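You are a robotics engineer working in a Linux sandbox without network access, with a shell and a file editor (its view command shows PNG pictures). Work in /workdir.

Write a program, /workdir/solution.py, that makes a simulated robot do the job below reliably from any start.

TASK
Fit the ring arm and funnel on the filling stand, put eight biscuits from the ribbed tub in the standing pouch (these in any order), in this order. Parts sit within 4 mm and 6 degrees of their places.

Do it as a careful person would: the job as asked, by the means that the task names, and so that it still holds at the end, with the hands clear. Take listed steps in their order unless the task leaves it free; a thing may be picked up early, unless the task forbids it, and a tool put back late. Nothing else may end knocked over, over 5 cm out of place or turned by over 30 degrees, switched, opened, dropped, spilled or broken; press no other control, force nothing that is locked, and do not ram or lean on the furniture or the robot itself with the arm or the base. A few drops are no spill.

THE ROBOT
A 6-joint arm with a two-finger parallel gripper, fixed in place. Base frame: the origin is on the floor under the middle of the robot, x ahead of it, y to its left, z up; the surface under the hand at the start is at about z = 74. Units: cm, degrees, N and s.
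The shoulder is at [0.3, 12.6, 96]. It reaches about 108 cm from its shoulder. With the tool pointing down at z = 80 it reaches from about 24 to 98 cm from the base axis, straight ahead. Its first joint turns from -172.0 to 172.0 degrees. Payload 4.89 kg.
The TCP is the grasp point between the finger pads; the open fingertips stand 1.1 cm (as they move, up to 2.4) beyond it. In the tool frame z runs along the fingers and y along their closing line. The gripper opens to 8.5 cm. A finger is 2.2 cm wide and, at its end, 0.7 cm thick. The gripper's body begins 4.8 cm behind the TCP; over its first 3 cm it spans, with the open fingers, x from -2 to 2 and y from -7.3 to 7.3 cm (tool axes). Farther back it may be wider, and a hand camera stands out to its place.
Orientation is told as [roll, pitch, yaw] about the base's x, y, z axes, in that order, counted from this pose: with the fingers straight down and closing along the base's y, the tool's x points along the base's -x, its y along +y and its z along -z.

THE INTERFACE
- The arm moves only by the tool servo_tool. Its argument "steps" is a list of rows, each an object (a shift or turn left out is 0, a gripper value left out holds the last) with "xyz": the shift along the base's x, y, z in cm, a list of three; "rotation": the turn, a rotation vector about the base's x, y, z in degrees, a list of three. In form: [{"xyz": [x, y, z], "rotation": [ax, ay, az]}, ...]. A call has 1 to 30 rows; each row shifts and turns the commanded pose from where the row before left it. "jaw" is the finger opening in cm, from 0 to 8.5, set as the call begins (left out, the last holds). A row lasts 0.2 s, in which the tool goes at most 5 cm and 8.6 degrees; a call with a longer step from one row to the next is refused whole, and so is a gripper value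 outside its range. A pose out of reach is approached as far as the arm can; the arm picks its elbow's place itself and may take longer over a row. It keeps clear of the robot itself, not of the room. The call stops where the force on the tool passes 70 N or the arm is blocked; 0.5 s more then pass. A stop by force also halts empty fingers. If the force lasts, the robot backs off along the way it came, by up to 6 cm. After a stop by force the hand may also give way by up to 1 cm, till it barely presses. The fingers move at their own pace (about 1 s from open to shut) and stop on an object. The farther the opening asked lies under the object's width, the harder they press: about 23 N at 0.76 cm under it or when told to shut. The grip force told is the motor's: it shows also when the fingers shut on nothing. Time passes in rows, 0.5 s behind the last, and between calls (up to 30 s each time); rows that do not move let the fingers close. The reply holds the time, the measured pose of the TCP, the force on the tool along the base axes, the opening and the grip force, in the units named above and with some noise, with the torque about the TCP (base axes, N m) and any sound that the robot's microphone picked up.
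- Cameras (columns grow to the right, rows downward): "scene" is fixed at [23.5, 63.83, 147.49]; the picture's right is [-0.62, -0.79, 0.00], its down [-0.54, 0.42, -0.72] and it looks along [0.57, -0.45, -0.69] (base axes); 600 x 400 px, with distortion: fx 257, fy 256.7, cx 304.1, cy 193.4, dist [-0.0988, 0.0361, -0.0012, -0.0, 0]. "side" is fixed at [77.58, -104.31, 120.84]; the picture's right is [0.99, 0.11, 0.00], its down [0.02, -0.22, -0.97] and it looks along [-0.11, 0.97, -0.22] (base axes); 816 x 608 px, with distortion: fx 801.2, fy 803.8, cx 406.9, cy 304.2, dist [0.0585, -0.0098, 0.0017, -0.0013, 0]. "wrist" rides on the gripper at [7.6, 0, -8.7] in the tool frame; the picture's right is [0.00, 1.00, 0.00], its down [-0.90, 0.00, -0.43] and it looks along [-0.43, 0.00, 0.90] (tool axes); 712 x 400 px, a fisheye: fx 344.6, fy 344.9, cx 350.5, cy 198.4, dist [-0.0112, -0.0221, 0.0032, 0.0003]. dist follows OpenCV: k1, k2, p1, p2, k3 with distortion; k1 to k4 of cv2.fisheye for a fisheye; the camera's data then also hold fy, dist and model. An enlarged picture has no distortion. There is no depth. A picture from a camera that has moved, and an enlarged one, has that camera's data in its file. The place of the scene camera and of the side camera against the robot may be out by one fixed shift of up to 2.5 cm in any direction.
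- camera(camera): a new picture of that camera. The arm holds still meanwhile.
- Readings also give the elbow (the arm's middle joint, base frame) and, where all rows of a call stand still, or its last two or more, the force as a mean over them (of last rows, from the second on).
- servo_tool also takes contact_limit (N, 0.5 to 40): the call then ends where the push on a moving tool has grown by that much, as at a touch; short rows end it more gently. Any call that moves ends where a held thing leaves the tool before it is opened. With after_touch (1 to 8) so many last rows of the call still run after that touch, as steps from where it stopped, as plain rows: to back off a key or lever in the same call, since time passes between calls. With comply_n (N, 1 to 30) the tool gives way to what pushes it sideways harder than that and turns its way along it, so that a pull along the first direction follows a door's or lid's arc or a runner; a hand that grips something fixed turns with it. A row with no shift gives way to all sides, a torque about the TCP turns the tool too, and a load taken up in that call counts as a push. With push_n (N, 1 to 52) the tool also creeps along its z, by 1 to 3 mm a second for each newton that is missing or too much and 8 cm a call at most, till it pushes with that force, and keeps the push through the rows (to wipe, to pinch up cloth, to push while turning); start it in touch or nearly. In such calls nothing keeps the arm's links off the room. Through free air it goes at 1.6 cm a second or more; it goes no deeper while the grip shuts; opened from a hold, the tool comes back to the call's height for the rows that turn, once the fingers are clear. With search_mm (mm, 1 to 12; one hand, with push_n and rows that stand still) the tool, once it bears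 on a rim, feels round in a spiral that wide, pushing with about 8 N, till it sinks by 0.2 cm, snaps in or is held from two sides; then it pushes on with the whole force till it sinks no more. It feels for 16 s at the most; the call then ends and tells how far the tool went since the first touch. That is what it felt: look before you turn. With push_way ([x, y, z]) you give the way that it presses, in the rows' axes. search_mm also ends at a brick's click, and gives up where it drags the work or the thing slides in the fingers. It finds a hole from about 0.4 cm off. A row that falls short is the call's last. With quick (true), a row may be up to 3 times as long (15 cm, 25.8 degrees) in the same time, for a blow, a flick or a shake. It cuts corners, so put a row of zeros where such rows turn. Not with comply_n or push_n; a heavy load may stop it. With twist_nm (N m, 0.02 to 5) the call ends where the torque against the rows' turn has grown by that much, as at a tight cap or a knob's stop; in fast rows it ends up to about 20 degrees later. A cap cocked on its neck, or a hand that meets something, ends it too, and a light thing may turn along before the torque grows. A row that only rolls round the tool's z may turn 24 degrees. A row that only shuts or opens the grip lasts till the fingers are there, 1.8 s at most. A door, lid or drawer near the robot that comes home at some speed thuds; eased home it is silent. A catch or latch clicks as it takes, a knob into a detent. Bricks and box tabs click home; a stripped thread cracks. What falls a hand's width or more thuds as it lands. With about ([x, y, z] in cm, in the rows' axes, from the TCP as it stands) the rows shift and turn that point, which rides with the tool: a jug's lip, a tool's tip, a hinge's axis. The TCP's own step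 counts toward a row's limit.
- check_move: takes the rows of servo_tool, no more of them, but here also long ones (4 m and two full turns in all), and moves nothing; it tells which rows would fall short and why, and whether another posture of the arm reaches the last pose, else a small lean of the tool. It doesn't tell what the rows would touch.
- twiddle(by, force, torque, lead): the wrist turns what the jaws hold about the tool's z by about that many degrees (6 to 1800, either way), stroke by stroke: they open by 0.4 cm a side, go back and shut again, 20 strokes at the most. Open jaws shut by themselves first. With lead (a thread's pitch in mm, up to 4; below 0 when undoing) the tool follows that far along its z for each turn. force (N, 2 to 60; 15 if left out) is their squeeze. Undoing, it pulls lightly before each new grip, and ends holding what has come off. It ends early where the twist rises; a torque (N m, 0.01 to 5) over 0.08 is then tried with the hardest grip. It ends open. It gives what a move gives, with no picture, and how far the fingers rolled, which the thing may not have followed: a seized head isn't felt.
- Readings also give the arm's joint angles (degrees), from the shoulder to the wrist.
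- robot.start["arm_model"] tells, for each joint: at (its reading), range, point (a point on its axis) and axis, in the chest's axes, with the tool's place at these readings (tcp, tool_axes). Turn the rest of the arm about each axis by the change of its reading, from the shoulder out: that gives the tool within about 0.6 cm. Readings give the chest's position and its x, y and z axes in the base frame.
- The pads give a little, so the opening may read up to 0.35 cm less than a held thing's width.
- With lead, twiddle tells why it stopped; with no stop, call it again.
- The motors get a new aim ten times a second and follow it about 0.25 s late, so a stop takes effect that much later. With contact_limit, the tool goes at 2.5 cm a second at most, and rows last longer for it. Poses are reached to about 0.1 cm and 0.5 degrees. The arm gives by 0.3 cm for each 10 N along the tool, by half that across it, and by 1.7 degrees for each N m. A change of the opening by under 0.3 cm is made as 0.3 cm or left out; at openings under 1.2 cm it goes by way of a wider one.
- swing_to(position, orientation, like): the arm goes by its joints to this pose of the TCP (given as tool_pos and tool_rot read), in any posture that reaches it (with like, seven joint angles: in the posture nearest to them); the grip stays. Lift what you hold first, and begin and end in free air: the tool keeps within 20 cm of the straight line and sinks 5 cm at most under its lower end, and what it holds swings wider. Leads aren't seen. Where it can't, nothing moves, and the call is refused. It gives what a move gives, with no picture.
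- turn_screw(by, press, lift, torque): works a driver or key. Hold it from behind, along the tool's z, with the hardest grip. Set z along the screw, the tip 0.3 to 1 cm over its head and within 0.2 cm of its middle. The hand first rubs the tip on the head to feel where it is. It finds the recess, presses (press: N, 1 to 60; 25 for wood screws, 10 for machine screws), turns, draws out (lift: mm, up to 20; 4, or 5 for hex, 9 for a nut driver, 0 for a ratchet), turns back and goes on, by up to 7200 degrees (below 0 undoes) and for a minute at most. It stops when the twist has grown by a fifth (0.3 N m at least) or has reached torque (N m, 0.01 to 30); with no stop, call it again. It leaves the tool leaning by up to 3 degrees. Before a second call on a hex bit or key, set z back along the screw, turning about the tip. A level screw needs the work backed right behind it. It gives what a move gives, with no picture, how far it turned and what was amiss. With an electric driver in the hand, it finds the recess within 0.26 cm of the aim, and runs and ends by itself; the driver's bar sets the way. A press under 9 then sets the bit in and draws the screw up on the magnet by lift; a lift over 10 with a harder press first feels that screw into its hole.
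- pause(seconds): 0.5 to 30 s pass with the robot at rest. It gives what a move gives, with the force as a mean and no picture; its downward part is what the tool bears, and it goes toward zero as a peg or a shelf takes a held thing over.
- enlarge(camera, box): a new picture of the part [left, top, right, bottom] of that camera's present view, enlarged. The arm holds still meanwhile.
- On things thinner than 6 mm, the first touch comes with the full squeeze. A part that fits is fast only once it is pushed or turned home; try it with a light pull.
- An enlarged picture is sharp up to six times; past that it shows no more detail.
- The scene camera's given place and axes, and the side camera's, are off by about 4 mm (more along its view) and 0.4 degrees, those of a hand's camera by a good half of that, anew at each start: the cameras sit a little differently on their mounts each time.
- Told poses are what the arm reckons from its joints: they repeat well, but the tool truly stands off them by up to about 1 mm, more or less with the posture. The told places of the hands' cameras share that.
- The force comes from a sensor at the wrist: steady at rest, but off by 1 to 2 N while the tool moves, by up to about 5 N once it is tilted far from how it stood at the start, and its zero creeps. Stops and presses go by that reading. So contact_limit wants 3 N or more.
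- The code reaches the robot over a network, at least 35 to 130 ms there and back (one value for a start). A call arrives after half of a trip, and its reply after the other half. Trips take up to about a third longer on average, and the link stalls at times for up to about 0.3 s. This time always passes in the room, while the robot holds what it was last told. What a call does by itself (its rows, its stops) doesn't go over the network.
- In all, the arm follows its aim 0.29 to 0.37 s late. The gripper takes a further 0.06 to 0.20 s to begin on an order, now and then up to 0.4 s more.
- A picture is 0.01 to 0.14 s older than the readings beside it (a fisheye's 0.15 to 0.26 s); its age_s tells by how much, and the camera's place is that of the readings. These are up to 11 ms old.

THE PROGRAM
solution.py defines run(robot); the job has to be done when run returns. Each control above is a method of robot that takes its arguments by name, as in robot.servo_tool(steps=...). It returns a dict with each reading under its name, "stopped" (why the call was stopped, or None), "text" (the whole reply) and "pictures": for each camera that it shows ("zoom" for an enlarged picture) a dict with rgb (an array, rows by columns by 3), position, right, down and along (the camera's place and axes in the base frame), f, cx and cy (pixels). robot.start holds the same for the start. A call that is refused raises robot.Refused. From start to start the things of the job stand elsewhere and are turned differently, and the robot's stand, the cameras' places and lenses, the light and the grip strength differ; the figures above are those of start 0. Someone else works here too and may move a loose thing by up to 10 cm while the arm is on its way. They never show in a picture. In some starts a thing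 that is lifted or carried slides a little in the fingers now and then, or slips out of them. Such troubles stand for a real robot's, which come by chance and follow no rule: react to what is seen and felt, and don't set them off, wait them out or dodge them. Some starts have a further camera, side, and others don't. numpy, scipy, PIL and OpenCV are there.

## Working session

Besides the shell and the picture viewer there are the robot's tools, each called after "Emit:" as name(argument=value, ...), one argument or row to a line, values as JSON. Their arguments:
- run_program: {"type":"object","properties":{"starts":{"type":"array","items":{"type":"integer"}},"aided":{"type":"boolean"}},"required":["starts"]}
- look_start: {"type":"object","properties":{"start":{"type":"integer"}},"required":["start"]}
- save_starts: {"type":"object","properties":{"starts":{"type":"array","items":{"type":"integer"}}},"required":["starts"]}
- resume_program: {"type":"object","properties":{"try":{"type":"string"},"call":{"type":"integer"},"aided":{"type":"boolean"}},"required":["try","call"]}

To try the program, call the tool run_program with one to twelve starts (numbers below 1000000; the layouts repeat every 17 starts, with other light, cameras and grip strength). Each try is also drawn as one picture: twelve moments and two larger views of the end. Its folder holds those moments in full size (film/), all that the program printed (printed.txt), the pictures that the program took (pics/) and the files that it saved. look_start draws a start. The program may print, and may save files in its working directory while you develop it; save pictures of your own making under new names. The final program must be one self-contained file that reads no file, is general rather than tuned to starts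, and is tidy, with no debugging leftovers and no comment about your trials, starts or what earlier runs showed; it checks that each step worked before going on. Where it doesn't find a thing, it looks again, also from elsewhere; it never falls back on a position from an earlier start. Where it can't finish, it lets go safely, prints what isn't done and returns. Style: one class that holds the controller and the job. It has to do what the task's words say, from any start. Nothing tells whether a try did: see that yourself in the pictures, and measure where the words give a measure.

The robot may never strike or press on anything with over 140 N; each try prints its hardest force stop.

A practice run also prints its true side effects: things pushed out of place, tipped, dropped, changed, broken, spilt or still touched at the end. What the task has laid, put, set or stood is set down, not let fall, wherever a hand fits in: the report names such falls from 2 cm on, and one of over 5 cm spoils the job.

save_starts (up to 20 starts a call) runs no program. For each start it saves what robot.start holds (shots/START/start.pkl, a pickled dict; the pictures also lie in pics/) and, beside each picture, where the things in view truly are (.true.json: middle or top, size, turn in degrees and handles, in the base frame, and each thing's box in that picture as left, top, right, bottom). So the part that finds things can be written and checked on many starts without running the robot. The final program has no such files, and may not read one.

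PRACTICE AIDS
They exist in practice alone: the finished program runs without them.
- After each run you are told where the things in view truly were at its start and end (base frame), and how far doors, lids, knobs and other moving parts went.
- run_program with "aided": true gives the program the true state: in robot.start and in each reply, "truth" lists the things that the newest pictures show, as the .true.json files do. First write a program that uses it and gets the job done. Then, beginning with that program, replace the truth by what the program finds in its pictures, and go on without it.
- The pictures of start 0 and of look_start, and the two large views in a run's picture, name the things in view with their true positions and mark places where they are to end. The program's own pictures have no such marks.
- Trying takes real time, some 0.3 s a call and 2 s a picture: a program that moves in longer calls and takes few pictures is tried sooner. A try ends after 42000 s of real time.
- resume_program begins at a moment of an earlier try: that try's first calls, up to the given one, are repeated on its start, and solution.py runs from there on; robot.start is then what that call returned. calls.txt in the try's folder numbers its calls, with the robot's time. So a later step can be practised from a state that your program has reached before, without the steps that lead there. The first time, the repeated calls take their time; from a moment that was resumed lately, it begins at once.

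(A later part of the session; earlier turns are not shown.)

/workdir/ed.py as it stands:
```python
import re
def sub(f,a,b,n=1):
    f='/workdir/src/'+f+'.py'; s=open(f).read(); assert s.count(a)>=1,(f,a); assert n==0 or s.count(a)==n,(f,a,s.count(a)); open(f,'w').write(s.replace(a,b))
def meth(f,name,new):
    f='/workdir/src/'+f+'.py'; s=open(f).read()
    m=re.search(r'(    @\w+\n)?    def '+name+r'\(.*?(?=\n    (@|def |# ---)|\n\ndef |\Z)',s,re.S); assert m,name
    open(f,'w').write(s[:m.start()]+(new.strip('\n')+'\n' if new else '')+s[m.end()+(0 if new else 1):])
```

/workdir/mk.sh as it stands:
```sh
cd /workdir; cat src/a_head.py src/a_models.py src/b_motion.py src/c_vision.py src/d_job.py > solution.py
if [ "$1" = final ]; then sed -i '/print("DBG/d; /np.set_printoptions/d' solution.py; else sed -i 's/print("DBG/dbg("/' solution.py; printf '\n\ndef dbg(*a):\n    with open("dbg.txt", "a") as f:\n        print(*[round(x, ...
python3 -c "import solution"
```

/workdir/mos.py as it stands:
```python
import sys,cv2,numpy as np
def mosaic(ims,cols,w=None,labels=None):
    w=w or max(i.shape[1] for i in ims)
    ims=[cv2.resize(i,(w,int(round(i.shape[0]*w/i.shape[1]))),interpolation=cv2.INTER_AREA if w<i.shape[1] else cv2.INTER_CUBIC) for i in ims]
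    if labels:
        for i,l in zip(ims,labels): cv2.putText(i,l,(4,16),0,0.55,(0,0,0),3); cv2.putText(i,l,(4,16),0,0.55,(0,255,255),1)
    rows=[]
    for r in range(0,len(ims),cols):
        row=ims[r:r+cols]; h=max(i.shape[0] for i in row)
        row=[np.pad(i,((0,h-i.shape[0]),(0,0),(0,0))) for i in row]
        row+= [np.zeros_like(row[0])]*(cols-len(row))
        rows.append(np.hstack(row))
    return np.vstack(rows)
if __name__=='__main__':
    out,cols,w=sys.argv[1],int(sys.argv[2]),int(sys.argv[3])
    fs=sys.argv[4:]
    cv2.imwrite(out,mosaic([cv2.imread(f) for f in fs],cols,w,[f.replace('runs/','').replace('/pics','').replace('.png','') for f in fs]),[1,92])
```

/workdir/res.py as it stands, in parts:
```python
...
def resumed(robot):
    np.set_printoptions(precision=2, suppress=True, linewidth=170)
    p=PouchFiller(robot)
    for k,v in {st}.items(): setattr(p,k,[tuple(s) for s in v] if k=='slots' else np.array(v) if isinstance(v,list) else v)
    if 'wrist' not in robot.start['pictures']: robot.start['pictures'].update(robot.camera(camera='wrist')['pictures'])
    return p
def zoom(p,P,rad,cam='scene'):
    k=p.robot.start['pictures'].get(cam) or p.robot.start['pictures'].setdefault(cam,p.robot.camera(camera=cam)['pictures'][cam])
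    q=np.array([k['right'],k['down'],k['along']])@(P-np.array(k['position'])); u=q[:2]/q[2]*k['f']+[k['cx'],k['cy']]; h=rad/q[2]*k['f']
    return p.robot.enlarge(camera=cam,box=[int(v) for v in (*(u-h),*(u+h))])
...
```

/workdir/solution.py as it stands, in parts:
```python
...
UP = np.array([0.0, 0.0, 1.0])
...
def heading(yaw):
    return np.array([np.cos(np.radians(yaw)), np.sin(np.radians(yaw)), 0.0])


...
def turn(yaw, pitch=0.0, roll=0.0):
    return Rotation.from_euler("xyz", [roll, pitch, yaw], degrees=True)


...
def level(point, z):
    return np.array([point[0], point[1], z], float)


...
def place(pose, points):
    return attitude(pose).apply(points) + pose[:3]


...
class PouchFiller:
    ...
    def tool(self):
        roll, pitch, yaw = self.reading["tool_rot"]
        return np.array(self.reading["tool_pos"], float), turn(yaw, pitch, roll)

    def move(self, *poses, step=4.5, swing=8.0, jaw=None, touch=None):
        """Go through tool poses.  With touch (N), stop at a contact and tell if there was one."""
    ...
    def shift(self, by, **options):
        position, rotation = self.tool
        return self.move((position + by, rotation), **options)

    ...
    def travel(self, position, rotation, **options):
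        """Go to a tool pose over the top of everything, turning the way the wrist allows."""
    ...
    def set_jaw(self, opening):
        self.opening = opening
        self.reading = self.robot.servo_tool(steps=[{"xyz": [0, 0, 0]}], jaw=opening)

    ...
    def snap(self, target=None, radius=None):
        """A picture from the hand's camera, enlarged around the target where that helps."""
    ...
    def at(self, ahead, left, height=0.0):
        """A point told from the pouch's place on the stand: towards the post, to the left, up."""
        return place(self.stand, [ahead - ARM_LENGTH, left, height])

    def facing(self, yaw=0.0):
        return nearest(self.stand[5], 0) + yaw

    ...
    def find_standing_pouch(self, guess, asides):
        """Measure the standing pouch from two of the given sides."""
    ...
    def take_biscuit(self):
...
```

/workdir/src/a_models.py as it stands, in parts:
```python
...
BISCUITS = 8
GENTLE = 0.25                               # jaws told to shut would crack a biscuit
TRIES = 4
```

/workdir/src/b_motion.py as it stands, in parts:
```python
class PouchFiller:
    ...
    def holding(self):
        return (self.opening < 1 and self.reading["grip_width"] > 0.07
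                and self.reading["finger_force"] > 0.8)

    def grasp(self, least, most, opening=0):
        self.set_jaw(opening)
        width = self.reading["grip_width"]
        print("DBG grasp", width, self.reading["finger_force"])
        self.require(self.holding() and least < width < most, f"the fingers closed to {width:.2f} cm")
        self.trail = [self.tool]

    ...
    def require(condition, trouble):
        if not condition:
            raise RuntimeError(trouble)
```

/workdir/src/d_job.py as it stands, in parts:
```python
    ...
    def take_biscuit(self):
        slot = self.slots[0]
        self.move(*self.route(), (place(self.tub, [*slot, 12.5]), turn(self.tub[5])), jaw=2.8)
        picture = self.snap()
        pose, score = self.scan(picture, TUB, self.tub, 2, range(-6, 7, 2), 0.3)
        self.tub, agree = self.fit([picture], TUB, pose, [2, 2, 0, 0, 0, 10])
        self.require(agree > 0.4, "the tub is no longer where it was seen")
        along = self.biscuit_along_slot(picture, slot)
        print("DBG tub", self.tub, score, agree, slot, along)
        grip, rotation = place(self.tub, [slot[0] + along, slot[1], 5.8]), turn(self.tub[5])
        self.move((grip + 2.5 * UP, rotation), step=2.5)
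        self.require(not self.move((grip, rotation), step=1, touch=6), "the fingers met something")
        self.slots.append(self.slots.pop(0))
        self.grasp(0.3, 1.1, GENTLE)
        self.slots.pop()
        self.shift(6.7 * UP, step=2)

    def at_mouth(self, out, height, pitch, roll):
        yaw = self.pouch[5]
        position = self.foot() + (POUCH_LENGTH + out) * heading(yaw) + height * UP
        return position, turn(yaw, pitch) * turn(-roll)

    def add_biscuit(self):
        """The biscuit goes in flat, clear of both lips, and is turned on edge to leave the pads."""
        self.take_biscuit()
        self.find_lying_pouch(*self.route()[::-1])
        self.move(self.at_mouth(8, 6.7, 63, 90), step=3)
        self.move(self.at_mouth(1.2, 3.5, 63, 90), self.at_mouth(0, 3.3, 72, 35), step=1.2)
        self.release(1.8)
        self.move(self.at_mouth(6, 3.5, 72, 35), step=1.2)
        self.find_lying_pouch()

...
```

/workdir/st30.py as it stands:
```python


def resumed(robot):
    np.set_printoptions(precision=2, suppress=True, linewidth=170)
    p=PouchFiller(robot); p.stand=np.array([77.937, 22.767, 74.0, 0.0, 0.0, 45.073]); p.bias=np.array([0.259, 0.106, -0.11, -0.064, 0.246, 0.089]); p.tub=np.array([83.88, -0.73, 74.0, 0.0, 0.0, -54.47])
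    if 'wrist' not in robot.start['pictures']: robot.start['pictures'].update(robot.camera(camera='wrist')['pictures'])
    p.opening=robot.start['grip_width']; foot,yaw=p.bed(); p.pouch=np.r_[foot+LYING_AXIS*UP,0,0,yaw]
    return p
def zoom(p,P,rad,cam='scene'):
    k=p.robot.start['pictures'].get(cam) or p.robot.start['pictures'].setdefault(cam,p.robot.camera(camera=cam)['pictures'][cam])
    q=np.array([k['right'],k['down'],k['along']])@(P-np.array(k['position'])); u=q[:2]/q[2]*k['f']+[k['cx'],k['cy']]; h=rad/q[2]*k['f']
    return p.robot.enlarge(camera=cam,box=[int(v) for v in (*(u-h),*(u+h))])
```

Emit:
resume_program(
  try="033_start51",
  call=115,
  aided=true,
)

```text
start 51: the program ran to its end; ended at 250 s after 26 calls; force stops 0; side effects: fill biscuit broken; fill pouch was pushed out of place; fill biscuit is still touched; picture: runs/037_start51/film.png
truly, at the start (base frame, cm): ring arm middle [45.0, 25.7, 75.9], turned 36.0 degrees; wide funnel middle [66.8, 44.3, 78.3], turned -45.0 degrees; biscuit middle [84.8, -2.7, 76.4], turned -83.0 degrees; standing pouch middle [67.9, 12.7, 82.0]; biscuit middle [81.5, -9.6, 76.3], turned -83.0 degrees; biscuit middle [76.8, -3.5, 76.4], turned -83.0 degrees; biscuit middle [85.3, -8.5, 76.3], turned -94.0 degrees; biscuit middle [77.5, -10.0, 76.3], turned -83.0 degrees; biscuit middle [73.4, -9.7, 76.3], turned -94.0 degrees; biscuit middle [80.7, -2.2, 76.3], turned -93.0 degrees; biscuit middle [72.8, -3.7, 76.3], turned -83.0 degrees
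truly, at the end (base frame, cm): ring arm middle [69.7, 14.5, 95.2], turned -45.0 degrees; wide funnel middle [67.9, 12.9, 95.2], turned -45.0 degrees; biscuit middle [65.3, 34.2, 74.5], turned 14.0 degrees; standing pouch middle [63.3, 38.9, 76.8]; biscuit middle [68.7, -4.6, 83.0], turned 26.0 degrees; biscuit middle [76.8, -3.5, 76.4], turned -83.0 degrees; biscuit middle [85.3, -8.4, 76.3], turned -94.0 degrees; biscuit middle [77.5, -10.0, 76.3], turned -83.0 degrees; biscuit middle [73.4, -9.7, 76.3], turned -94.0 degrees; biscuit middle [72.8, -3.7, 76.3], turned -83.0 degrees; biscuit middle [81.5, -9.6, 76.3], turned -83.0 degrees; ribbed tub middle [79.4, -6.3, 75.1], turned -84.0 degrees; ring rest middle [45.1, 23.2, 75.0], turned -50.0 degrees; leaflet middle [94.8, 25.7, 87.3], turned -39.0 degrees
truly, parts that move: light switch rocker turns from -7 (shut) to 7 (open) degrees: 7 at the start, 7 to 7 on the way, 7 at the end
234.9 ([0.37, 0.01, -3.43], 0.43, 34.2)
238.7 ([0.36, -0.02, -3.43], 0.43, 34.4)
240.3 ([0.34, 0.02, -3.51], 0.43, 33.7)
242.1 ([0.33, -0.03, -3.46], 0.43, 34.8)
244.2 ([0.33, 0.01, -3.48], 0.43, 33.5)
246.2 ([0.28, 0.08, -3.48], 0.43, 33.9)
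247.9 ([0.31, 0.1, -3.43], 0.4, 34.0)
249.4 ([0.25, 0.09, -3.47], 0.4, 33.7)
```

```bash
cd /workdir && sh mk.sh; python3 res.py 033_start51 "biscuit 2"; cat > e2.py <<'E'
def run(robot):
    p=resumed(robot)
    def series(tag,js,pre):
        out=[]
        for j in js:
            for q in pre: p.set_jaw(q)
            w=p.reading['grip_width']; t=p.reading['clock']; p.set_jaw(j); r=p.reading; out.append(f"{w}>{j}:{r['grip_width']}/{r['finger_force']:.0f}")
        print(tag,pre,' '.join(out))
    J=[round(v,2) for v in np.arange(.52,.15,-.03)]
    series('air',J,(2.8,)); series('air',J,(0,2.8))
    def grasp(*a):
        series('bis',J,(2.8,)); series('bis',J,(0,2.8)); series('bis',J,(8.5,2.8)); series('bis',J,(8.5,.8)); series('bis',J,())
        raise RuntimeError
    p.grasp=grasp; p.slots=p.slots[1:]
    try: p.take_biscuit()
    except RuntimeError: pass
E
sed -i 's/series(.bis.,J,(8.5,2.8)); series(.bis.,J,(8.5,.8));/series("bis",J,(0,2.9)); series("bis",J,(0,2.8,.8));/' e2.py; cat e2.py >> solution.py
```

```text
 step put biscuit 2 in 216.1 call 115
```

Emit:
resume_program(
  try="033_start51",
  call=115,
)

```text
start 51: the program ran to its end; ended at 614 s after 241 calls; force stops 0; side effects: fill biscuit broken; fill pouch was pushed out of place; fill biscuit is still touched; picture: runs/038_start51/film.png
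truly, at the start (base frame, cm): ring arm middle [45.0, 25.7, 75.9], turned 36.0 degrees; wide funnel middle [66.8, 44.3, 78.3], turned -45.0 degrees; biscuit middle [84.8, -2.7, 76.4], turned -83.0 degrees; standing pouch middle [67.9, 12.7, 82.0]; biscuit middle [81.5, -9.6, 76.3], turned -83.0 degrees; biscuit middle [76.8, -3.5, 76.4], turned -83.0 degrees; biscuit middle [85.3, -8.5, 76.3], turned -94.0 degrees; biscuit middle [77.5, -10.0, 76.3], turned -83.0 degrees; biscuit middle [73.4, -9.7, 76.3], turned -94.0 degrees; biscuit middle [80.7, -2.2, 76.3], turned -93.0 degrees; biscuit middle [72.8, -3.7, 76.3], turned -83.0 degrees
truly, at the end (base frame, cm): ring arm middle [69.7, 14.5, 95.2], turned -45.0 degrees; wide funnel middle [67.9, 12.9, 95.2], turned -45.0 degrees; biscuit middle [65.3, 34.2, 74.5], turned 14.0 degrees; standing pouch middle [63.3, 38.9, 76.8]; biscuit middle [81.5, -9.6, 76.3], turned -82.0 degrees; biscuit middle [77.1, -3.7, 76.4], turned -80.0 degrees; biscuit middle [85.3, -8.4, 76.3], turned -94.0 degrees; biscuit middle [77.5, -10.0, 76.3], turned -82.0 degrees; biscuit middle [73.4, -9.6, 76.3], turned -94.0 degrees; biscuit middle [80.7, -2.2, 76.3], turned -94.0 degrees; biscuit middle [72.9, -3.7, 76.3], turned -82.0 degrees; ribbed tub middle [79.4, -6.3, 75.1], turned -84.0 degrees; leaflet middle [94.8, 25.7, 87.3], turned -39.0 degrees; tea towel middle [106.4, -32.3, 76.3], its own corners [[103.6, -20.7, 77.4], [96.8, -30.1, 74.1], [109.3, -36.1, 79.8], [117.7, -29.9, 74.5]], 26% lying open; ring rest middle [45.1, 23.2, 75.0], turned -50.0 degrees
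truly, parts that move: light switch rocker turns from -7 (shut) to 7 (open) degrees: 7 at the start, 7 to 7 on the way, 7 at the end
air (2.8,) 2.85>0.52:0.53/0 2.79>0.49:0.43/0 2.85>0.46:0.47/0 2.76>0.43:0.31/0 2.85>0.4:0.47/0 2.79>0.37:0.37/0 2.76>0.34:0.37/0 2.85>0.31:0.31/0 2.79>0.28:0.25/0 2.85>0.25:0.25/0 2.76>0.22:0.12/0 2.85>0.19:0.25/0 2.76>0.16:0.0/30
air (0, 2.8) 2.79>0.52:0.59/0 2.79>0.49:0.4/0 2.79>0.46:0.4/0 2.79>0.43:0.4/0 2.79>0.4:0.4/0 2.79>0.37:0.4/0 2.79>0.34:0.4/0 2.79>0.31:0.4/0 2.79>0.28:0.19/0 2.79>0.25:0.19/0 2.79>0.22:0.19/0 2.79>0.19:0.19/0 2.79>0.16:0.0/30
bis (2.8,) 2.79>0.52:0.59/0 2.79>0.49:0.56/7 2.79>0.46:0.56/7 2.79>0.43:0.56/6 2.79>0.4:0.56/6 2.79>0.37:0.43/34 2.79>0.34:0.4/34 2.79>0.31:0.4/34 2.79>0.28:0.4/12 2.79>0.25:0.37/33 2.79>0.22:0.37/34 2.79>0.19:0.37/33 2.79>0.16:0.37/34
bis (0, 2.8) 2.79>0.52:0.59/0 2.79>0.49:0.4/4 2.79>0.46:0.4/4 2.79>0.43:0.4/5 2.79>0.4:0.4/4 2.79>0.37:0.37/34 2.79>0.34:0.37/33 2.79>0.31:0.37/34 2.79>0.28:0.4/11 2.79>0.25:0.37/33 2.79>0.22:0.37/33 2.79>0.19:0.37/34 2.79>0.16:0.37/33
bis (0, 2.9) 2.88>0.52:0.59/0 2.88>0.49:0.4/5 2.88>0.46:0.4/5 2.88>0.43:0.4/4 2.88>0.4:0.4/4 2.88>0.37:0.37/34 2.88>0.34:0.37/34 2.88>0.31:0.37/33 2.88>0.28:0.4/12 2.88>0.25:0.37/34 2.88>0.22:0.37/34 2.88>0.19:0.37/33 2.88>0.16:0.37/33
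bis (0, 2.8, 0.8) 0.81>0.52:0.53/0 0.81>0.49:0.4/3 0.81>0.46:0.43/0 0.81>0.43:0.4/4 0.81>0.4:0.4/4 0.81>0.37:0.4/8 0.81>0.34:0.37/33 0.81>0.31:0.37/34 0.81>0.28:0.4/11 0.81>0.25:0.37/34 0.81>0.22:0.37/33 0.81>0.19:0.37/34 0.81>0.16:0.37/34
bis () 0.37>0.52:0.4/1 0.4>0.49:0.4/1 0.4>0.46:0.4/4 0.4>0.43:0.4/4 0.4>0.4:0.4/8 0.4>0.37:0.4/8 0.4>0.34:0.4/8 0.4>0.31:0.4/8 0.4>0.28:0.4/15 0.4>0.25:0.4/15 0.4>0.22:0.4/15 0.4>0.19:0.4/16 0.4>0.16:0.37/33
```

```bash
cd /workdir && sh mk.sh; python3 res.py 033_start51 "biscuit 2"; cat > e2.py <<'E'
def run(robot):
    p=resumed(robot); first=[1]
    def grasp(*a):
        out=[]
        for pre,js in (((2.5,2.8),(.48,.33)),((0,2.8),(.48,.3)),((2.6,2.9),(.48,.27)),((0,2.5,2.8),(.48,.24)),((3.1,2.8),(.48,.21)),((0,2.5,2.8),(.5,.4,.3,.2))):
            for q in pre:
                if q==0: p.set_jaw(2.8); p.shift(3*UP)
                p.set_jaw(q)
            if pre[0]==0: p.shift(-3*UP,step=1)
            s=''
            for j in js: p.set_jaw(j); r=p.reading; s+=f"{j}:{r['grip_width']}/{r['finger_force']:.0f} "
            out.append(s)
        print('| '.join(out)); p.set_jaw(2.8)
    p.grasp=grasp
    for n in range(5):
        p.take_biscuit(); p.route=lambda:[]
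E
cat e2.py >> solution.py
```

```text
 step put biscuit 2 in 216.1 call 115
```

Emit:
resume_program(
  try="033_start51",
  call=115,
)

```text
start 51: the program ran to its end; ended at 508 s after 222 calls; force stops 0; side effects: fill biscuit broken; fill biscuit broken; fill biscuit broken; fill biscuit broken; fill pouch was pushed out of place; picture: runs/039_start51/film.png
truly, at the start (base frame, cm): ring arm middle [45.0, 25.7, 75.9], turned 36.0 degrees; wide funnel middle [66.8, 44.3, 78.3], turned -45.0 degrees; biscuit middle [84.8, -2.7, 76.4], turned -83.0 degrees; standing pouch middle [67.9, 12.7, 82.0]; biscuit middle [81.5, -9.6, 76.3], turned -83.0 degrees; biscuit middle [76.8, -3.5, 76.4], turned -83.0 degrees; biscuit middle [85.3, -8.5, 76.3], turned -94.0 degrees; biscuit middle [77.5, -10.0, 76.3], turned -83.0 degrees; biscuit middle [73.4, -9.7, 76.3], turned -94.0 degrees; biscuit middle [80.7, -2.2, 76.3], turned -93.0 degrees; biscuit middle [72.8, -3.7, 76.3], turned -83.0 degrees
truly, at the end (base frame, cm): ring arm middle [69.7, 14.5, 95.2], turned -45.0 degrees; wide funnel middle [67.9, 12.9, 95.2], turned -45.0 degrees; biscuit middle [65.3, 34.2, 74.5], turned 14.0 degrees; standing pouch middle [63.3, 38.9, 76.8]; biscuit middle [81.4, -9.5, 76.2], turned -83.0 degrees; biscuit middle [76.8, -3.5, 76.3], turned -80.0 degrees; biscuit middle [85.4, -8.4, 76.2], turned -99.0 degrees; biscuit middle [77.5, -9.9, 76.3], turned -83.0 degrees; biscuit middle [73.4, -9.6, 76.3], turned -93.0 degrees; biscuit middle [80.7, -2.1, 76.2], turned -99.0 degrees; biscuit middle [72.8, -3.7, 76.3], turned -83.0 degrees; ribbed tub middle [79.4, -6.3, 75.1], turned -84.0 degrees; tea towel middle [106.4, -32.3,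 76.3], its own corners [[103.6, -20.7, 77.4], [96.8, -30.1, 74.1], [109.3, -36.1, 79.8], [117.7, -29.9, 74.5]], 26% lying open; leaflet middle [94.8, 25.7, 87.3], turned -39.0 degrees
truly, parts that move: light switch rocker turns from -7 (shut) to 7 (open) degrees: 7 at the start, 7 to 7 on the way, 7 at the end
0.48:0.47/35 0.33:0.43/34 | 0.48:0.47/6 0.3:0.43/34 | 0.48:0.43/5 0.27:0.43/34 | 0.48:0.43/5 0.24:0.4/34 | 0.48:0.43/5 0.21:0.4/34 | 0.5:0.59/0 0.4:0.4/4 0.3:0.4/34 0.2:0.4/34 
0.48:0.56/6 0.33:0.43/34 | 0.48:0.4/5 0.3:0.4/34 | 0.48:0.4/4 0.27:0.4/34 | 0.48:0.4/5 0.24:0.37/34 | 0.48:0.4/4 0.21:0.37/33 | 0.5:0.59/0 0.4:0.4/4 0.3:0.37/34 0.2:0.37/33 
0.48:0.47/6 0.33:0.43/34 | 0.48:0.43/5 0.3:0.43/34 | 0.48:0.43/5 0.27:0.43/34 | 0.48:0.43/5 0.24:0.4/34 | 0.48:0.43/5 0.21:0.4/34 | 0.5:0.59/0 0.4:0.43/4 0.3:0.4/34 0.2:0.4/34 
0.48:0.56/7 0.33:0.47/34 | 0.48:0.47/6 0.3:0.43/34 | 0.48:0.47/5 0.27:0.43/34 | 0.48:0.43/5 0.24:0.43/34 | 0.48:0.43/5 0.21:0.4/34 | 0.5:0.59/0 0.4:0.43/4 0.3:0.43/35 0.2:0.43/34 
0.48:0.53/7 0.33:0.43/34 | 0.48:0.4/4 0.3:0.4/33 | 0.48:0.4/5 0.27:0.37/34 | 0.48:0.37/4 0.24:0.37/33 | 0.48:0.37/4 0.21:0.37/33 | 0.5:0.59/0 0.4:0.43/0 0.3:0.43/0 0.2:0.37/34
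```

```bash
cd /workdir && sh mk.sh; python3 res.py 033_start51 "biscuit 2"; cat > e2.py <<'E'
def run(robot):
    p=resumed(robot); p.set_jaw(0); p.set_jaw(2.8)
    def grasp(*a):
        out=[]
        for dz in (0,-.5,-.5,-.5):
            p.shift(dz*UP); p.set_jaw(.45); r=p.reading; out.append(f"z{p.tool[0][2]-74:.1f}:{r['grip_width']}/{r['finger_force']:.0f}"); p.set_jaw(2.8)
        p.shift(.5*UP)
        for j in (.285,.285,.275,.295,0):
            p.set_jaw(j); r=p.reading; out.append(f"{j}:{r['grip_width']}/{r['finger_force']:.0f}"); p.set_jaw(2.8)
        print('| '.join(out))
    p.grasp=grasp
    for n in range(7):
        p.take_biscuit(); p.route=lambda:[]
E
cat e2.py >> solution.py
```

```text
 step put biscuit 2 in 216.1 call 115
```

Emit:
resume_program(
  try="033_start51",
  call=115,
)

```text
start 51: the program ran to its end; ended at 477 s after 207 calls; force stops 0; side effects: fill biscuit broken; fill pouch was pushed out of place; picture: runs/040_start51/film.png
truly, at the start (base frame, cm): ring arm middle [45.0, 25.7, 75.9], turned 36.0 degrees; wide funnel middle [66.8, 44.3, 78.3], turned -45.0 degrees; biscuit middle [84.8, -2.7, 76.4], turned -83.0 degrees; standing pouch middle [67.9, 12.7, 82.0]; biscuit middle [81.5, -9.6, 76.3], turned -83.0 degrees; biscuit middle [76.8, -3.5, 76.4], turned -83.0 degrees; biscuit middle [85.3, -8.5, 76.3], turned -94.0 degrees; biscuit middle [77.5, -10.0, 76.3], turned -83.0 degrees; biscuit middle [73.4, -9.7, 76.3], turned -94.0 degrees; biscuit middle [80.7, -2.2, 76.3], turned -93.0 degrees; biscuit middle [72.8, -3.7, 76.3], turned -83.0 degrees
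truly, at the end (base frame, cm): ring arm middle [69.7, 14.5, 95.2], turned -45.0 degrees; wide funnel middle [67.9, 12.9, 95.2], turned -45.0 degrees; biscuit middle [65.3, 34.2, 74.5], turned 14.0 degrees; standing pouch middle [63.3, 38.9, 76.8]; biscuit middle [81.3, -9.2, 76.2], turned -78.0 degrees; biscuit middle [76.1, -3.5, 76.3], turned -76.0 degrees; biscuit middle [85.2, -7.9, 76.2], turned -99.0 degrees; biscuit middle [77.3, -9.8, 76.2], turned -78.0 degrees; biscuit middle [73.3, -10.0, 76.3], turned -87.0 degrees; biscuit middle [80.6, -1.8, 76.1], turned -62.0 degrees; biscuit middle [72.2, -4.0, 76.3], turned -78.0 degrees; ribbed tub middle [79.0, -6.1, 75.1], turned -80.0 degrees; leaflet middle [94.8, 25.7, 87.3], turned -39.0 degrees; tea towel middle [106.4, -32.3, 76.3], its own corners [[103.6, -20.7, 77.4], [96.8, -30.1, 74.1], [109.3, -36.1, 79.8], [117.7, -29.9, 74.5]], 26% lying open; ring rest middle [45.1, 23.2, 75.0], turned -50.0 degrees
truly, parts that move: light switch rocker turns from -7 (shut) to 7 (open) degrees: 7 at the start, 7 to 7 on the way, 7 at the end
z5.8:0.56/6| z5.3:0.65/8| z4.8:0.68/8| z4.4:0.68/8| 0.285:0.56/36| 0.285:0.53/13| 0.275:0.53/13| 0.295:0.53/13| 0:0.53/36
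z5.9:0.56/7| z5.3:0.68/8| z4.8:0.71/9| z4.4:0.65/29| 0.285:0.59/14| 0.285:0.59/14| 0.275:0.59/14| 0.295:0.59/14| 0:0.53/35
z5.8:0.53/6| z5.3:0.65/8| z4.8:0.71/10| z4.4:0.71/28| 0.285:0.68/15| 0.285:0.68/15| 0.275:0.68/15| 0.295:0.68/14| 0:0.59/36
z5.8:0.56/6| z5.3:0.65/7| z4.8:0.68/8| z4.4:0.68/8| 0.285:0.53/35| 0.285:0.53/14| 0.275:0.53/13| 0.295:0.53/13| 0:0.53/35
z5.8:0.56/6| z5.2:0.65/8| z4.8:0.71/9| z4.4:0.65/28| 0.285:0.59/14| 0.285:0.59/14| 0.275:0.59/14| 0.295:0.59/14| 0:0.53/36
z5.8:0.47/5| z5.3:0.65/7| z4.8:0.71/9| z4.4:0.68/28| 0.285:0.65/14| 0.285:0.59/14| 0.275:0.59/15| 0.295:0.59/14| 0:0.56/36
z5.8:0.56/6| z5.2:0.68/8| z4.8:0.68/8| z4.4:0.59/34| 0.285:0.56/14| 0.285:0.59/14| 0.275:0.59/14| 0.295:0.59/14| 0:0.56/36
```

```bash
cd /workdir && sh mk.sh; cat st30.py >> solution.py; cat > e2.py <<'E'
def run(robot):
    p=resumed(robot); p.set_jaw(0); p.set_jaw(2.5); p.set_jaw(2.8); p.route=lambda:[]
    def grasp(*a):
        p.shift(-.8*UP); p.set_jaw(0); r=p.reading; s=f"{r['grip_width']}/{r['finger_force']:.0f} {r['contact_force']} {r.get('heard')}"
        p.shift(3*UP); r=p.reading; s+=f" up {r['grip_width']}/{r['finger_force']:.0f} {r.get('heard')}"; p.shift(-2.9*UP,step=1); p.set_jaw(2.8)
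        print(s)
    p.grasp=grasp
    for n in range(8): p.take_biscuit()
E
cat e2.py >> solution.py
```

```text
(no output)
```

Emit:
resume_program(
  try="025_start30",
  call=90,
)

```text
start 30: the program ran to its end; ended at 264 s after 91 calls; force stops 0; side effects: fill pouch was pushed out of place; picture: runs/041_start30/film.png
truly, at the start (base frame, cm): ring arm middle [49.5, 20.6, 76.4], turned -27.0 degrees; wide funnel middle [71.5, 45.6, 78.3], turned 56.0 degrees; biscuit middle [80.5, -6.8, 76.3], turned -64.0 degrees; standing pouch middle [71.4, 16.3, 82.0]; biscuit middle [83.1, 3.3, 76.3], turned -64.0 degrees; biscuit middle [86.9, 4.9, 76.4], turned -53.0 degrees; biscuit middle [90.3, 0.2, 76.3], turned -64.0 degrees; biscuit middle [87.5, -2.7, 76.3], turned -53.0 degrees; biscuit middle [84.2, -5.0, 76.3], turned -53.0 degrees; biscuit middle [80.4, 0.3, 76.4], turned -53.0 degrees; biscuit middle [77.1, -1.9, 76.3], turned -53.0 degrees
truly, at the end (base frame, cm): ring arm middle [73.3, 18.1, 95.2], turned -45.0 degrees; wide funnel middle [71.4, 16.3, 95.2], turned 56.0 degrees; biscuit middle [86.9, 4.9, 76.4], turned -51.0 degrees; standing pouch middle [66.7, 42.8, 76.8]; biscuit middle [83.0, 3.3, 76.2], turned -69.0 degrees; biscuit middle [80.3, 0.3, 76.4], turned -52.0 degrees; biscuit middle [77.0, -2.0, 76.2], turned -53.0 degrees; biscuit middle [90.2, 0.2, 76.2], turned -67.0 degrees; biscuit middle [87.4, -2.6, 76.3], turned -53.0 degrees; biscuit middle [84.2, -5.0, 76.3], turned -53.0 degrees; biscuit middle [80.4, -6.8, 76.2], turned -66.0 degrees; ribbed tub middle [84.0, -0.9, 75.1], turned -54.0 degrees; leaflet middle [100.4, 24.8, 87.3], turned -56.0 degrees; tea towel middle [109.9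, -28.7, 76.3], its own corners [[107.1, -17.1, 77.4], [100.3, -26.5, 74.1], [112.8, -32.5, 79.8], [121.2, -26.4, 74.5]], 26% lying open; ring rest middle [51.9, 21.9, 75.0], turned -38.0 degrees
0.54/39 [-0.9, 0.4, 0.2] None up 0.54/39 None
0.51/38 [-0.5, 0.7, 0.5] None up 0.48/38 None
0.61/40 [-0.6, 0.5, 0.5] None up 0.61/39 None
0.51/39 [0.0, 0.9, 0.4] None up 0.51/38 None
0.51/38 [-0.2, 0.4, 0.2] None up 0.48/38 None
0.61/40 [-0.4, 0.6, 0.4] None up 0.61/40 None
0.61/39 [-0.4, 0.9, 0.7] None up 0.61/38 None
0.51/38 [-0.4, 0.4, 0.6] None up 0.48/38 None
```

```bash
cd /workdir && sed -i 's/p.shift(-.8\*UP)/p.shift(-.4*UP)/' solution.py && tail -9 solution.py | head -3
```

```text
def run(robot):
    p=resumed(robot); p.set_jaw(0); p.set_jaw(2.5); p.set_jaw(2.8); p.route=lambda:[]
```

Emit:
resume_program(
  try="025_start30",
  call=90,
)

```text
start 30: the program ran to its end; ended at 264 s after 91 calls; force stops 0; side effects: fill pouch was pushed out of place; picture: runs/042_start30/film.png
truly, at the start (base frame, cm): ring arm middle [49.5, 20.6, 76.4], turned -27.0 degrees; wide funnel middle [71.5, 45.6, 78.3], turned 56.0 degrees; biscuit middle [80.5, -6.8, 76.3], turned -64.0 degrees; standing pouch middle [71.4, 16.3, 82.0]; biscuit middle [83.1, 3.3, 76.3], turned -64.0 degrees; biscuit middle [86.9, 4.9, 76.4], turned -53.0 degrees; biscuit middle [90.3, 0.2, 76.3], turned -64.0 degrees; biscuit middle [87.5, -2.7, 76.3], turned -53.0 degrees; biscuit middle [84.2, -5.0, 76.3], turned -53.0 degrees; biscuit middle [80.4, 0.3, 76.4], turned -53.0 degrees; biscuit middle [77.1, -1.9, 76.3], turned -53.0 degrees
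truly, at the end (base frame, cm): ring arm middle [73.3, 18.1, 95.2], turned -45.0 degrees; wide funnel middle [71.4, 16.3, 95.2], turned 56.0 degrees; biscuit middle [86.8, 4.9, 76.4], turned -52.0 degrees; standing pouch middle [66.7, 42.8, 76.8]; biscuit middle [83.1, 3.3, 76.2], turned -69.0 degrees; biscuit middle [80.4, 0.2, 76.4], turned -52.0 degrees; biscuit middle [77.0, -2.0, 76.2], turned -53.0 degrees; biscuit middle [90.2, 0.3, 76.2], turned -68.0 degrees; biscuit middle [87.4, -2.7, 76.3], turned -53.0 degrees; biscuit middle [84.2, -5.0, 76.3], turned -53.0 degrees; biscuit middle [80.4, -6.8, 76.2], turned -65.0 degrees; ribbed tub middle [84.1, -0.9, 75.1], turned -54.0 degrees; leaflet middle [100.4, 24.8, 87.3], turned -56.0 degrees; tea towel middle [109.9, -28.7, 76.3], its own corners [[107.1, -17.1, 77.4], [100.3, -26.5, 74.1], [112.8, -32.5, 79.8], [121.2, -26.4, 74.5]], 26% lying open; ring rest middle [51.9, 21.9, 75.0], turned -38.0 degrees
0.54/38 [-0.8, 0.4, 0.1] None up 0.51/38 None
0.48/38 [-0.4, 0.6, 0.4] None up 0.48/38 None
0.54/39 [-0.5, 0.5, 0.4] None up 0.54/38 None
0.48/38 [0.1, 0.5, 0.2] None up 0.48/37 None
0.48/37 [-0.1, 1.1, 0.5] None up 0.48/37 None
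0.54/39 [-0.4, 0.9, 0.3] None up 0.51/38 None
0.54/39 [-0.5, 1.0, 0.8] None up 0.54/38 None
0.51/38 [-0.5, 0.8, 0.3] None up 0.48/38 None
```

```bash
cd /workdir && python3 - <<'E'
from ed import *
sub('a_models','''GENTLE = 0.25                               # jaws told to shut would crack a biscuit
''','')
sub('b_motion','''        return (self.opening < 1 and self.reading["grip_width"] > 0.07
                and self.reading["finger_force"] > 0.8)''','''        return self.opening == 0 and self.reading["grip_width"] > 0.07''')
sub('b_motion','''    def grasp(self, least, most, opening=0):
        self.set_jaw(opening)''','''    def grasp(self, least, most):
        self.set_jaw(0)''')
sub('b_motion','self.require(self.holding() and least','self.require(least')
sub('d_job','self.grasp(0.3, 1.1, GENTLE)','self.grasp(0.3, 1.1)')
sub('d_job','slot[1], 5.8])','slot[1], 5.1])')
sub('d_job','grip + 2.5 * UP','grip + 3 * UP')
sub('d_job','self.at_mouth(8, 6.7, 63, 90)','self.at_mouth(7.5, 6.6, 63, 90)')
sub('d_job','self.at_mouth(1.2, 3.5, 63, 90), self.at_mouth(0, 3.3, 72, 35)','self.at_mouth(1, 3.4, 63, 90), self.at_mouth(-0.4, 3.2, 72, 30)')
sub('d_job','self.at_mouth(6, 3.5, 72, 35)','self.at_mouth(6, 3.4, 72, 30)')
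E
tail -8 runs/033_start45/calls.txt; python3 mos.py v/a.jpg 2 800 runs/033_start45/pics/367_wrist.png $(ls runs/033_start45/pics/*zoom.png | tail -1)
```

```text
314 622.6 s enlarge
315 628.5 s servo_tool
316 630.2 s servo_tool
317 632.3 s servo_tool
318 633.8 s servo_tool
319 636.4 s servo_tool
320 637.4 s pause
321 637.5 s camera
```

View /workdir/v/a.jpg

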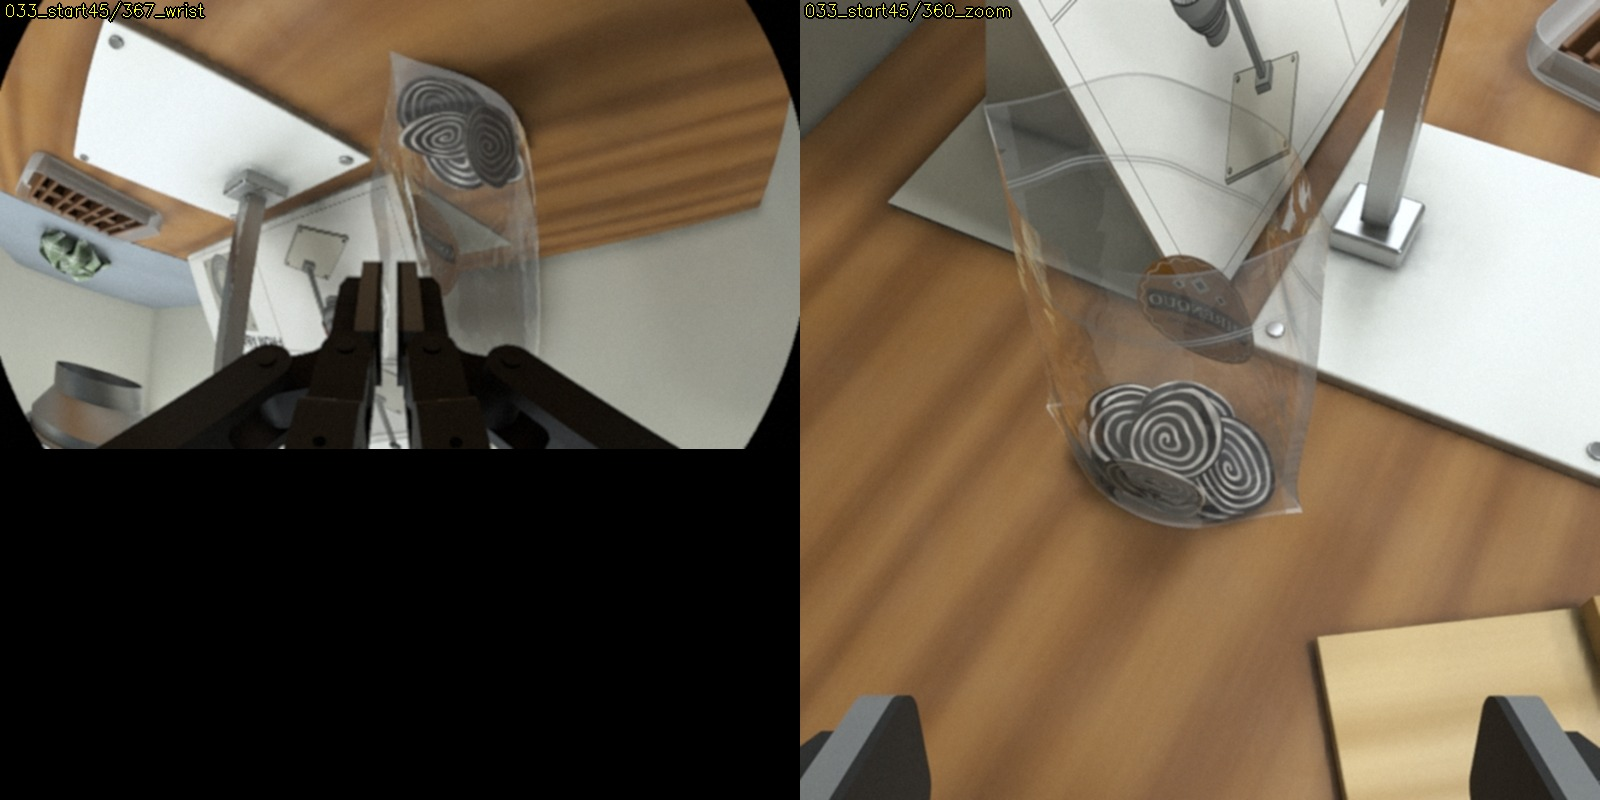

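```bash
cd /workdir && sh mk.sh; python3 res.py 033_start45 "pouch back"; cat >> solution.py <<'E'
def run(robot):
    p=resumed(robot); p.opening=0
    p0,R0=p.tool; R1=turn(p.facing(-90),-44); d=(p.at(7,25,13)-p0)/18; a=(R1*R0.inv()).as_rotvec(degrees=True)/18
    def st():
        r=p.reading; print(r['clock'],r['tool_pos'],r['tool_rot'],r['contact_force'],r['wrist_torque'],r['grip_width'],r['finger_force'],r['joint angles'],bool(r['stopped']))
    st()
    for i in range(6):
        p.reading=robot.servo_tool(steps=[{'xyz':list(d),'rotation':list(a)}]*3); st()
        if i%2 or p.reading['stopped']: zoom(p,p.tool[0],16); robot.camera(camera='wrist')
        if p.reading['stopped']: break
E
```

```text
 step put the pouch back 612.9 call 308
```

Emit:
resume_program(
  try="033_start45",
  call=318,
)

```text
start 45: the program ran to its end; ended at 638 s after 9 calls; force stops 1, the hardest at 74 N; side effects: fill pouch was pushed out of place; fill pouch is still touched; picture: runs/043_start45/film.png
truly, at the start (base frame, cm): ring arm middle [50.3, 33.8, 76.4], turned -13.0 degrees; wide funnel middle [65.3, 50.9, 78.3], turned -144.0 degrees; biscuit middle [83.8, 9.1, 76.3], turned -69.0 degrees; standing pouch middle [71.4, 23.3, 82.0]; biscuit middle [87.7, 10.4, 76.4], turned -59.0 degrees; biscuit middle [84.0, 0.8, 76.3], turned -59.0 degrees; biscuit middle [90.6, 5.3, 76.3], turned -70.0 degrees; biscuit middle [77.3, 4.6, 76.3], turned -59.0 degrees; biscuit middle [80.2, -0.6, 76.3], turned -70.0 degrees; biscuit middle [87.5, 2.8, 76.3], turned -59.0 degrees; biscuit middle [80.8, 6.4, 76.4], turned -59.0 degrees
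truly, at the end (base frame, cm): ring arm middle [73.3, 25.1, 95.2], turned -45.0 degrees; wide funnel middle [71.5, 23.2, 95.2], turned -146.0 degrees; biscuit middle [67.7, 44.9, 76.8], turned 48.0 degrees; standing pouch middle [69.3, 44.2, 81.9]; biscuit middle [70.0, 45.6, 74.4], turned 77.0 degrees; biscuit middle [67.5, 43.0, 74.6], turned 59.0 degrees; biscuit middle [71.1, 45.8, 75.2], turned 47.0 degrees; biscuit middle [70.6, 45.4, 75.8], turned 1.0 degrees; biscuit middle [69.7, 43.6, 75.6], turned 64.0 degrees; biscuit middle [67.1, 42.2, 75.4], turned 21.0 degrees; biscuit middle [68.9, 43.0, 76.3], turned -12.0 degrees; ring rest middle [50.3, 33.6, 75.0], turned -13.0 degrees; leaflet middle [97.0, 32.0, 87.3], turned -46.0 degrees; ribbed tub middle [84.3, 4.9, 75.1], turned -60.0 degrees
truly, parts that move: light switch rocker turns from -7 (shut) to 7 (open) degrees: 7 at the start, 7 to 7 on the way, 7 at the end
633.8 [64.47, 39.69, 85.87] [-0.2, -39.4, 45.6] [1.6, -3.2, -12.8] [-0.03, 0.05, 0.02] 0.15 34.0 [17.2, 34.2, 0.0, 111.6, 181.8, 72.6, -22.6] False
635.2 [64.24, 39.91, 86.17] [-1.0, -40.2, 30.9] [19.2, -26.9, -14.8] [0.19, 0.27, 0.49] 0.48 33.2 [21.8, 34.6, 0.0, 112.0, 186.7, 85.2, -7.0] False
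636.5 [63.9, 40.18, 86.33] [-2.1, -41.2, 15.5] [35.0, -47.4, -14.1] [0.14, 0.29, 0.13] 0.68 33.7 [27.3, 35.7, 0.0, 110.2, 186.2, 99.9, 9.0] False
637.9 [63.77, 40.28, 86.31] [-2.7, -42.0, 9.1] [4.3, -7.8, -5.8] [0.19, 0.15, 0.67] 0.77 33.9 [29.4, 36.5, 0.0, 108.8, 184.7, 106.0, 15.6] True
```

```bash
cd /workdir && sh mk.sh; python3 res.py 033_start45 "pouch back"; cat >> solution.py <<'E'
def run(robot):
    p=resumed(robot); p.opening=0
    def st(t):
        r=p.reading; print(t,r['clock'],r['tool_pos'],r['contact_force'],r['wrist_torque'],r['grip_width'],bool(r['stopped']))
    p0,R0=p.tool; p0=level(p0,84); st('start'); p.snap(); st('rest'); zoom(p,p0,12)
    for dz in (0,1,-1):
        p.move((p0,R0),step=.7); st('down'); p.set_jaw(8.5); st('open'); p.snap(); p.move((p0+dz*UP,R0)); p.set_jaw(0); st('shut')
        p.shift(2.5*UP,step=.7,touch=10); st('up'); p.snap(); p.shift(2*heading(135),step=.7,touch=10); st('side'); p.move((p0+(dz+2.5)*UP,R0),(p0+dz*UP,R0),step=.7); p.set_jaw(8.5)
E
```

```text
 step put the pouch back 612.9 call 308
```

Emit:
resume_program(
  try="033_start45",
  call=318,
)

```text
start 45: the program crashed; ended at 637 s after 6 calls; force stops 0; side effects: fill pouch was pushed out of place; fill pouch is still touched; picture: runs/044_start45/film.png
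truly, at the start (base frame, cm): ring arm middle [50.3, 33.8, 76.4], turned -13.0 degrees; wide funnel middle [65.3, 50.9, 78.3], turned -144.0 degrees; biscuit middle [83.8, 9.1, 76.3], turned -69.0 degrees; standing pouch middle [71.4, 23.3, 82.0]; biscuit middle [87.7, 10.4, 76.4], turned -59.0 degrees; biscuit middle [84.0, 0.8, 76.3], turned -59.0 degrees; biscuit middle [90.6, 5.3, 76.3], turned -70.0 degrees; biscuit middle [77.3, 4.6, 76.3], turned -59.0 degrees; biscuit middle [80.2, -0.6, 76.3], turned -70.0 degrees; biscuit middle [87.5, 2.8, 76.3], turned -59.0 degrees; biscuit middle [80.8, 6.4, 76.4], turned -59.0 degrees
truly, at the end (base frame, cm): ring arm middle [73.3, 25.1, 95.2], turned -45.0 degrees; wide funnel middle [71.5, 23.2, 95.2], turned -146.0 degrees; biscuit middle [67.6, 45.2, 76.9], turned 48.0 degrees; standing pouch middle [69.3, 44.3, 82.0]; biscuit middle [70.2, 45.5, 74.5], turned 78.0 degrees; biscuit middle [67.8, 43.0, 74.8], turned 57.0 degrees; biscuit middle [71.1, 45.7, 75.3], turned 52.0 degrees; biscuit middle [70.5, 45.6, 76.0], turned 10.0 degrees; biscuit middle [70.0, 43.8, 76.1], turned 70.0 degrees; biscuit middle [67.0, 42.1, 75.5], turned 21.0 degrees; biscuit middle [68.5, 43.0, 76.5], turned 1.0 degrees; ring rest middle [50.3, 33.6, 75.0], turned -13.0 degrees; leaflet middle [97.0, 32.0, 87.3], turned -46.0 degrees; ribbed tub middle [84.3, 4.9, 75.1], turned -60.0 degrees
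start 633.8 [64.47, 39.69, 85.87] [1.6, -3.2, -12.8] [-0.03, 0.05, 0.02] 0.15 False
rest 634.9 [64.48, 39.69, 86.14] [1.8, -3.7, -10.3] [0.01, 0.07, 0.05] 0.15 False
Traceback (most recent call last):
  File "solution.py", line 832, in run
    p.move((p0,R0),step=.7); st('down'); p.set_jaw(8.5); st('open'); p.snap(); p.move((p0+dz*UP,R0)); p.set_jaw(0); st('shut')
    ~~~~~~^^^^^^^^^^^^^^^^^
  File "solution.py", line 179, in move
    self.require(np.linalg.norm(self.tool[0] - position) < 1.2, "the arm fell short")
    ~~~~~~~~~~~~^^^^^^^^^^^^^^^^^^^^^^^^^^^^^^^^^^^^^^^^^^^^^^^^^^^^^^^^^^^^^^^^^^^^^
  File "solution.py", line 248, in require
    raise RuntimeError(trouble)
RuntimeError: the arm fell short
```

```bash
cd /workdir && sed -i 's/ < 1.2, "the arm fell short")/ < 9, "the arm fell short")/' solution.py
```

```text
(no output)
```

Emit:
resume_program(
  try="033_start45",
  call=318,
)

```text
start 45: the program ran to its end; ended at 680 s after 41 calls; force stops 0; side effects: fill pouch was pushed out of place; picture: runs/045_start45/film.png
truly, at the start (base frame, cm): ring arm middle [50.3, 33.8, 76.4], turned -13.0 degrees; wide funnel middle [65.3, 50.9, 78.3], turned -144.0 degrees; biscuit middle [83.8, 9.1, 76.3], turned -69.0 degrees; standing pouch middle [71.4, 23.3, 82.0]; biscuit middle [87.7, 10.4, 76.4], turned -59.0 degrees; biscuit middle [84.0, 0.8, 76.3], turned -59.0 degrees; biscuit middle [90.6, 5.3, 76.3], turned -70.0 degrees; biscuit middle [77.3, 4.6, 76.3], turned -59.0 degrees; biscuit middle [80.2, -0.6, 76.3], turned -70.0 degrees; biscuit middle [87.5, 2.8, 76.3], turned -59.0 degrees; biscuit middle [80.8, 6.4, 76.4], turned -59.0 degrees
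truly, at the end (base frame, cm): ring arm middle [73.3, 25.1, 95.2], turned -45.0 degrees; wide funnel middle [71.5, 23.2, 95.2], turned -146.0 degrees; biscuit middle [68.0, 44.1, 76.3], turned 53.0 degrees; standing pouch middle [68.9, 43.5, 81.6]; biscuit middle [69.9, 44.4, 74.4], turned 62.0 degrees; biscuit middle [67.9, 42.1, 74.6], turned 49.0 degrees; biscuit middle [71.2, 45.2, 75.2], turned 28.0 degrees; biscuit middle [70.8, 45.0, 75.9], turned -7.0 degrees; biscuit middle [70.2, 43.3, 76.1], turned 53.0 degrees; biscuit middle [66.7, 41.5, 75.1], turned 8.0 degrees; biscuit middle [67.4, 42.0, 75.9], turned -52.0 degrees; ring rest middle [50.3, 33.6, 75.0], turned -13.0 degrees; leaflet middle [97.0, 32.0, 87.3], turned -46.0 degrees; ribbed tub middle [84.3, 4.9, 75.1], turned -60.0 degrees
start 633.8 [64.47, 39.69, 85.87] [1.6, -3.2, -12.8] [-0.03, 0.05, 0.02] 0.15 False
rest 634.9 [64.48, 39.69, 86.14] [1.8, -3.7, -10.3] [0.01, 0.07, 0.05] 0.15 False
down 636.7 [64.49, 39.74, 85.58] [2.8, -2.9, 22.4] [0.34, -0.18, 0.08] 0.15 False
open 639.0 [64.48, 39.78, 85.56] [-0.2, -1.6, 1.0] [0.07, 0.07, 0.09] 8.52 False
shut 643.1 [64.45, 39.61, 82.75] [2.1, -3.0, 1.9] [0.05, -0.01, 0.07] 0.15 False
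up 644.4 [64.46, 39.66, 82.99] [-0.7, -2.8, -0.2] [0.2, 0.05, 0.1] 0.15 True
side 646.7 [64.39, 39.62, 82.93] [0.9, -2.9, 0.8] [0.15, 0.1, 0.1] 0.15 True
down 653.1 [64.58, 39.9, 82.95] [-0.2, -1.8, 0.9] [0.1, 0.07, 0.1] 8.52 False
open 654.0 [64.58, 39.9, 82.98] [-0.2, -1.7, 1.0] [0.08, 0.08, 0.09] 8.52 False
shut 658.4 [64.5, 39.76, 85.0] [-1.0, -1.4, 0.6] [0.16, 0.05, 0.09] 0.15 False
up 660.0 [64.48, 39.74, 87.44] [-0.5, -1.3, 0.2] [0.12, 0.06, 0.08] 0.15 False
side 662.4 [64.46, 39.74, 87.48] [0.8, -2.0, 0.4] [0.08, 0.06, 0.08] 0.15 True
down 667.3 [64.51, 39.69, 84.03] [-0.6, -1.9, 1.4] [0.09, 0.05, 0.09] 8.52 False
open 668.2 [64.5, 39.68, 84.02] [-0.2, -1.8, 1.2] [0.1, 0.07, 0.1] 8.52 False
shut 672.3 [64.43, 39.61, 83.01] [0.1, -4.2, 1.0] [0.08, 0.06, -0.02] 0.15 False
up 673.6 [64.47, 39.69, 83.25] [-0.4, -1.9, 1.3] [0.12, 0.08, 0.1] 0.15 True
side 675.9 [64.43, 39.67, 83.16] [0.8, -2.8, 1.3] [0.09, 0.11, 0.11] 0.15 True
```

```bash
cd /workdir && sh mk.sh; python3 res.py 033_start45 "pouch back"; cat >> solution.py <<'E'
def run(robot):
    p=resumed(robot)
    pose=p.find_standing_pouch(p.pouch,(185,205)); side,R=heading(pose[5]+90),turn(pose[5]-90,-40)
    p.travel(place(pose,[0,13,16]),R,jaw=8.5)
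    def probe(tag,pos,R,op):
        p.move((pos,R),step=2); p.set_jaw(0); s=f"{tag} w{p.reading['grip_width']}"
        for d in (2*UP,1.5*heading(135),-1.5*heading(135),1.5*heading(225)):
            t=p.shift(d,step=.7,touch=6); s+=f" {'STOP' if t else 'ok'}{p.reading['contact_force']}"
        p.snap(); p.move((pos,R),step=.7,touch=20); print(s,p.reading['grip_width']); p.set_jaw(op)
    for y in (8,7.5,7,6.3,5.5): probe(y,level(place(pose,[0,y,10]),84),R,8.5)
    for z in (12.5,14.5): probe(z,level(place(pose,[0,6.8,10]),74+z),R,8.5)
E
```

```text
 step put the pouch back 612.9 call 308
```

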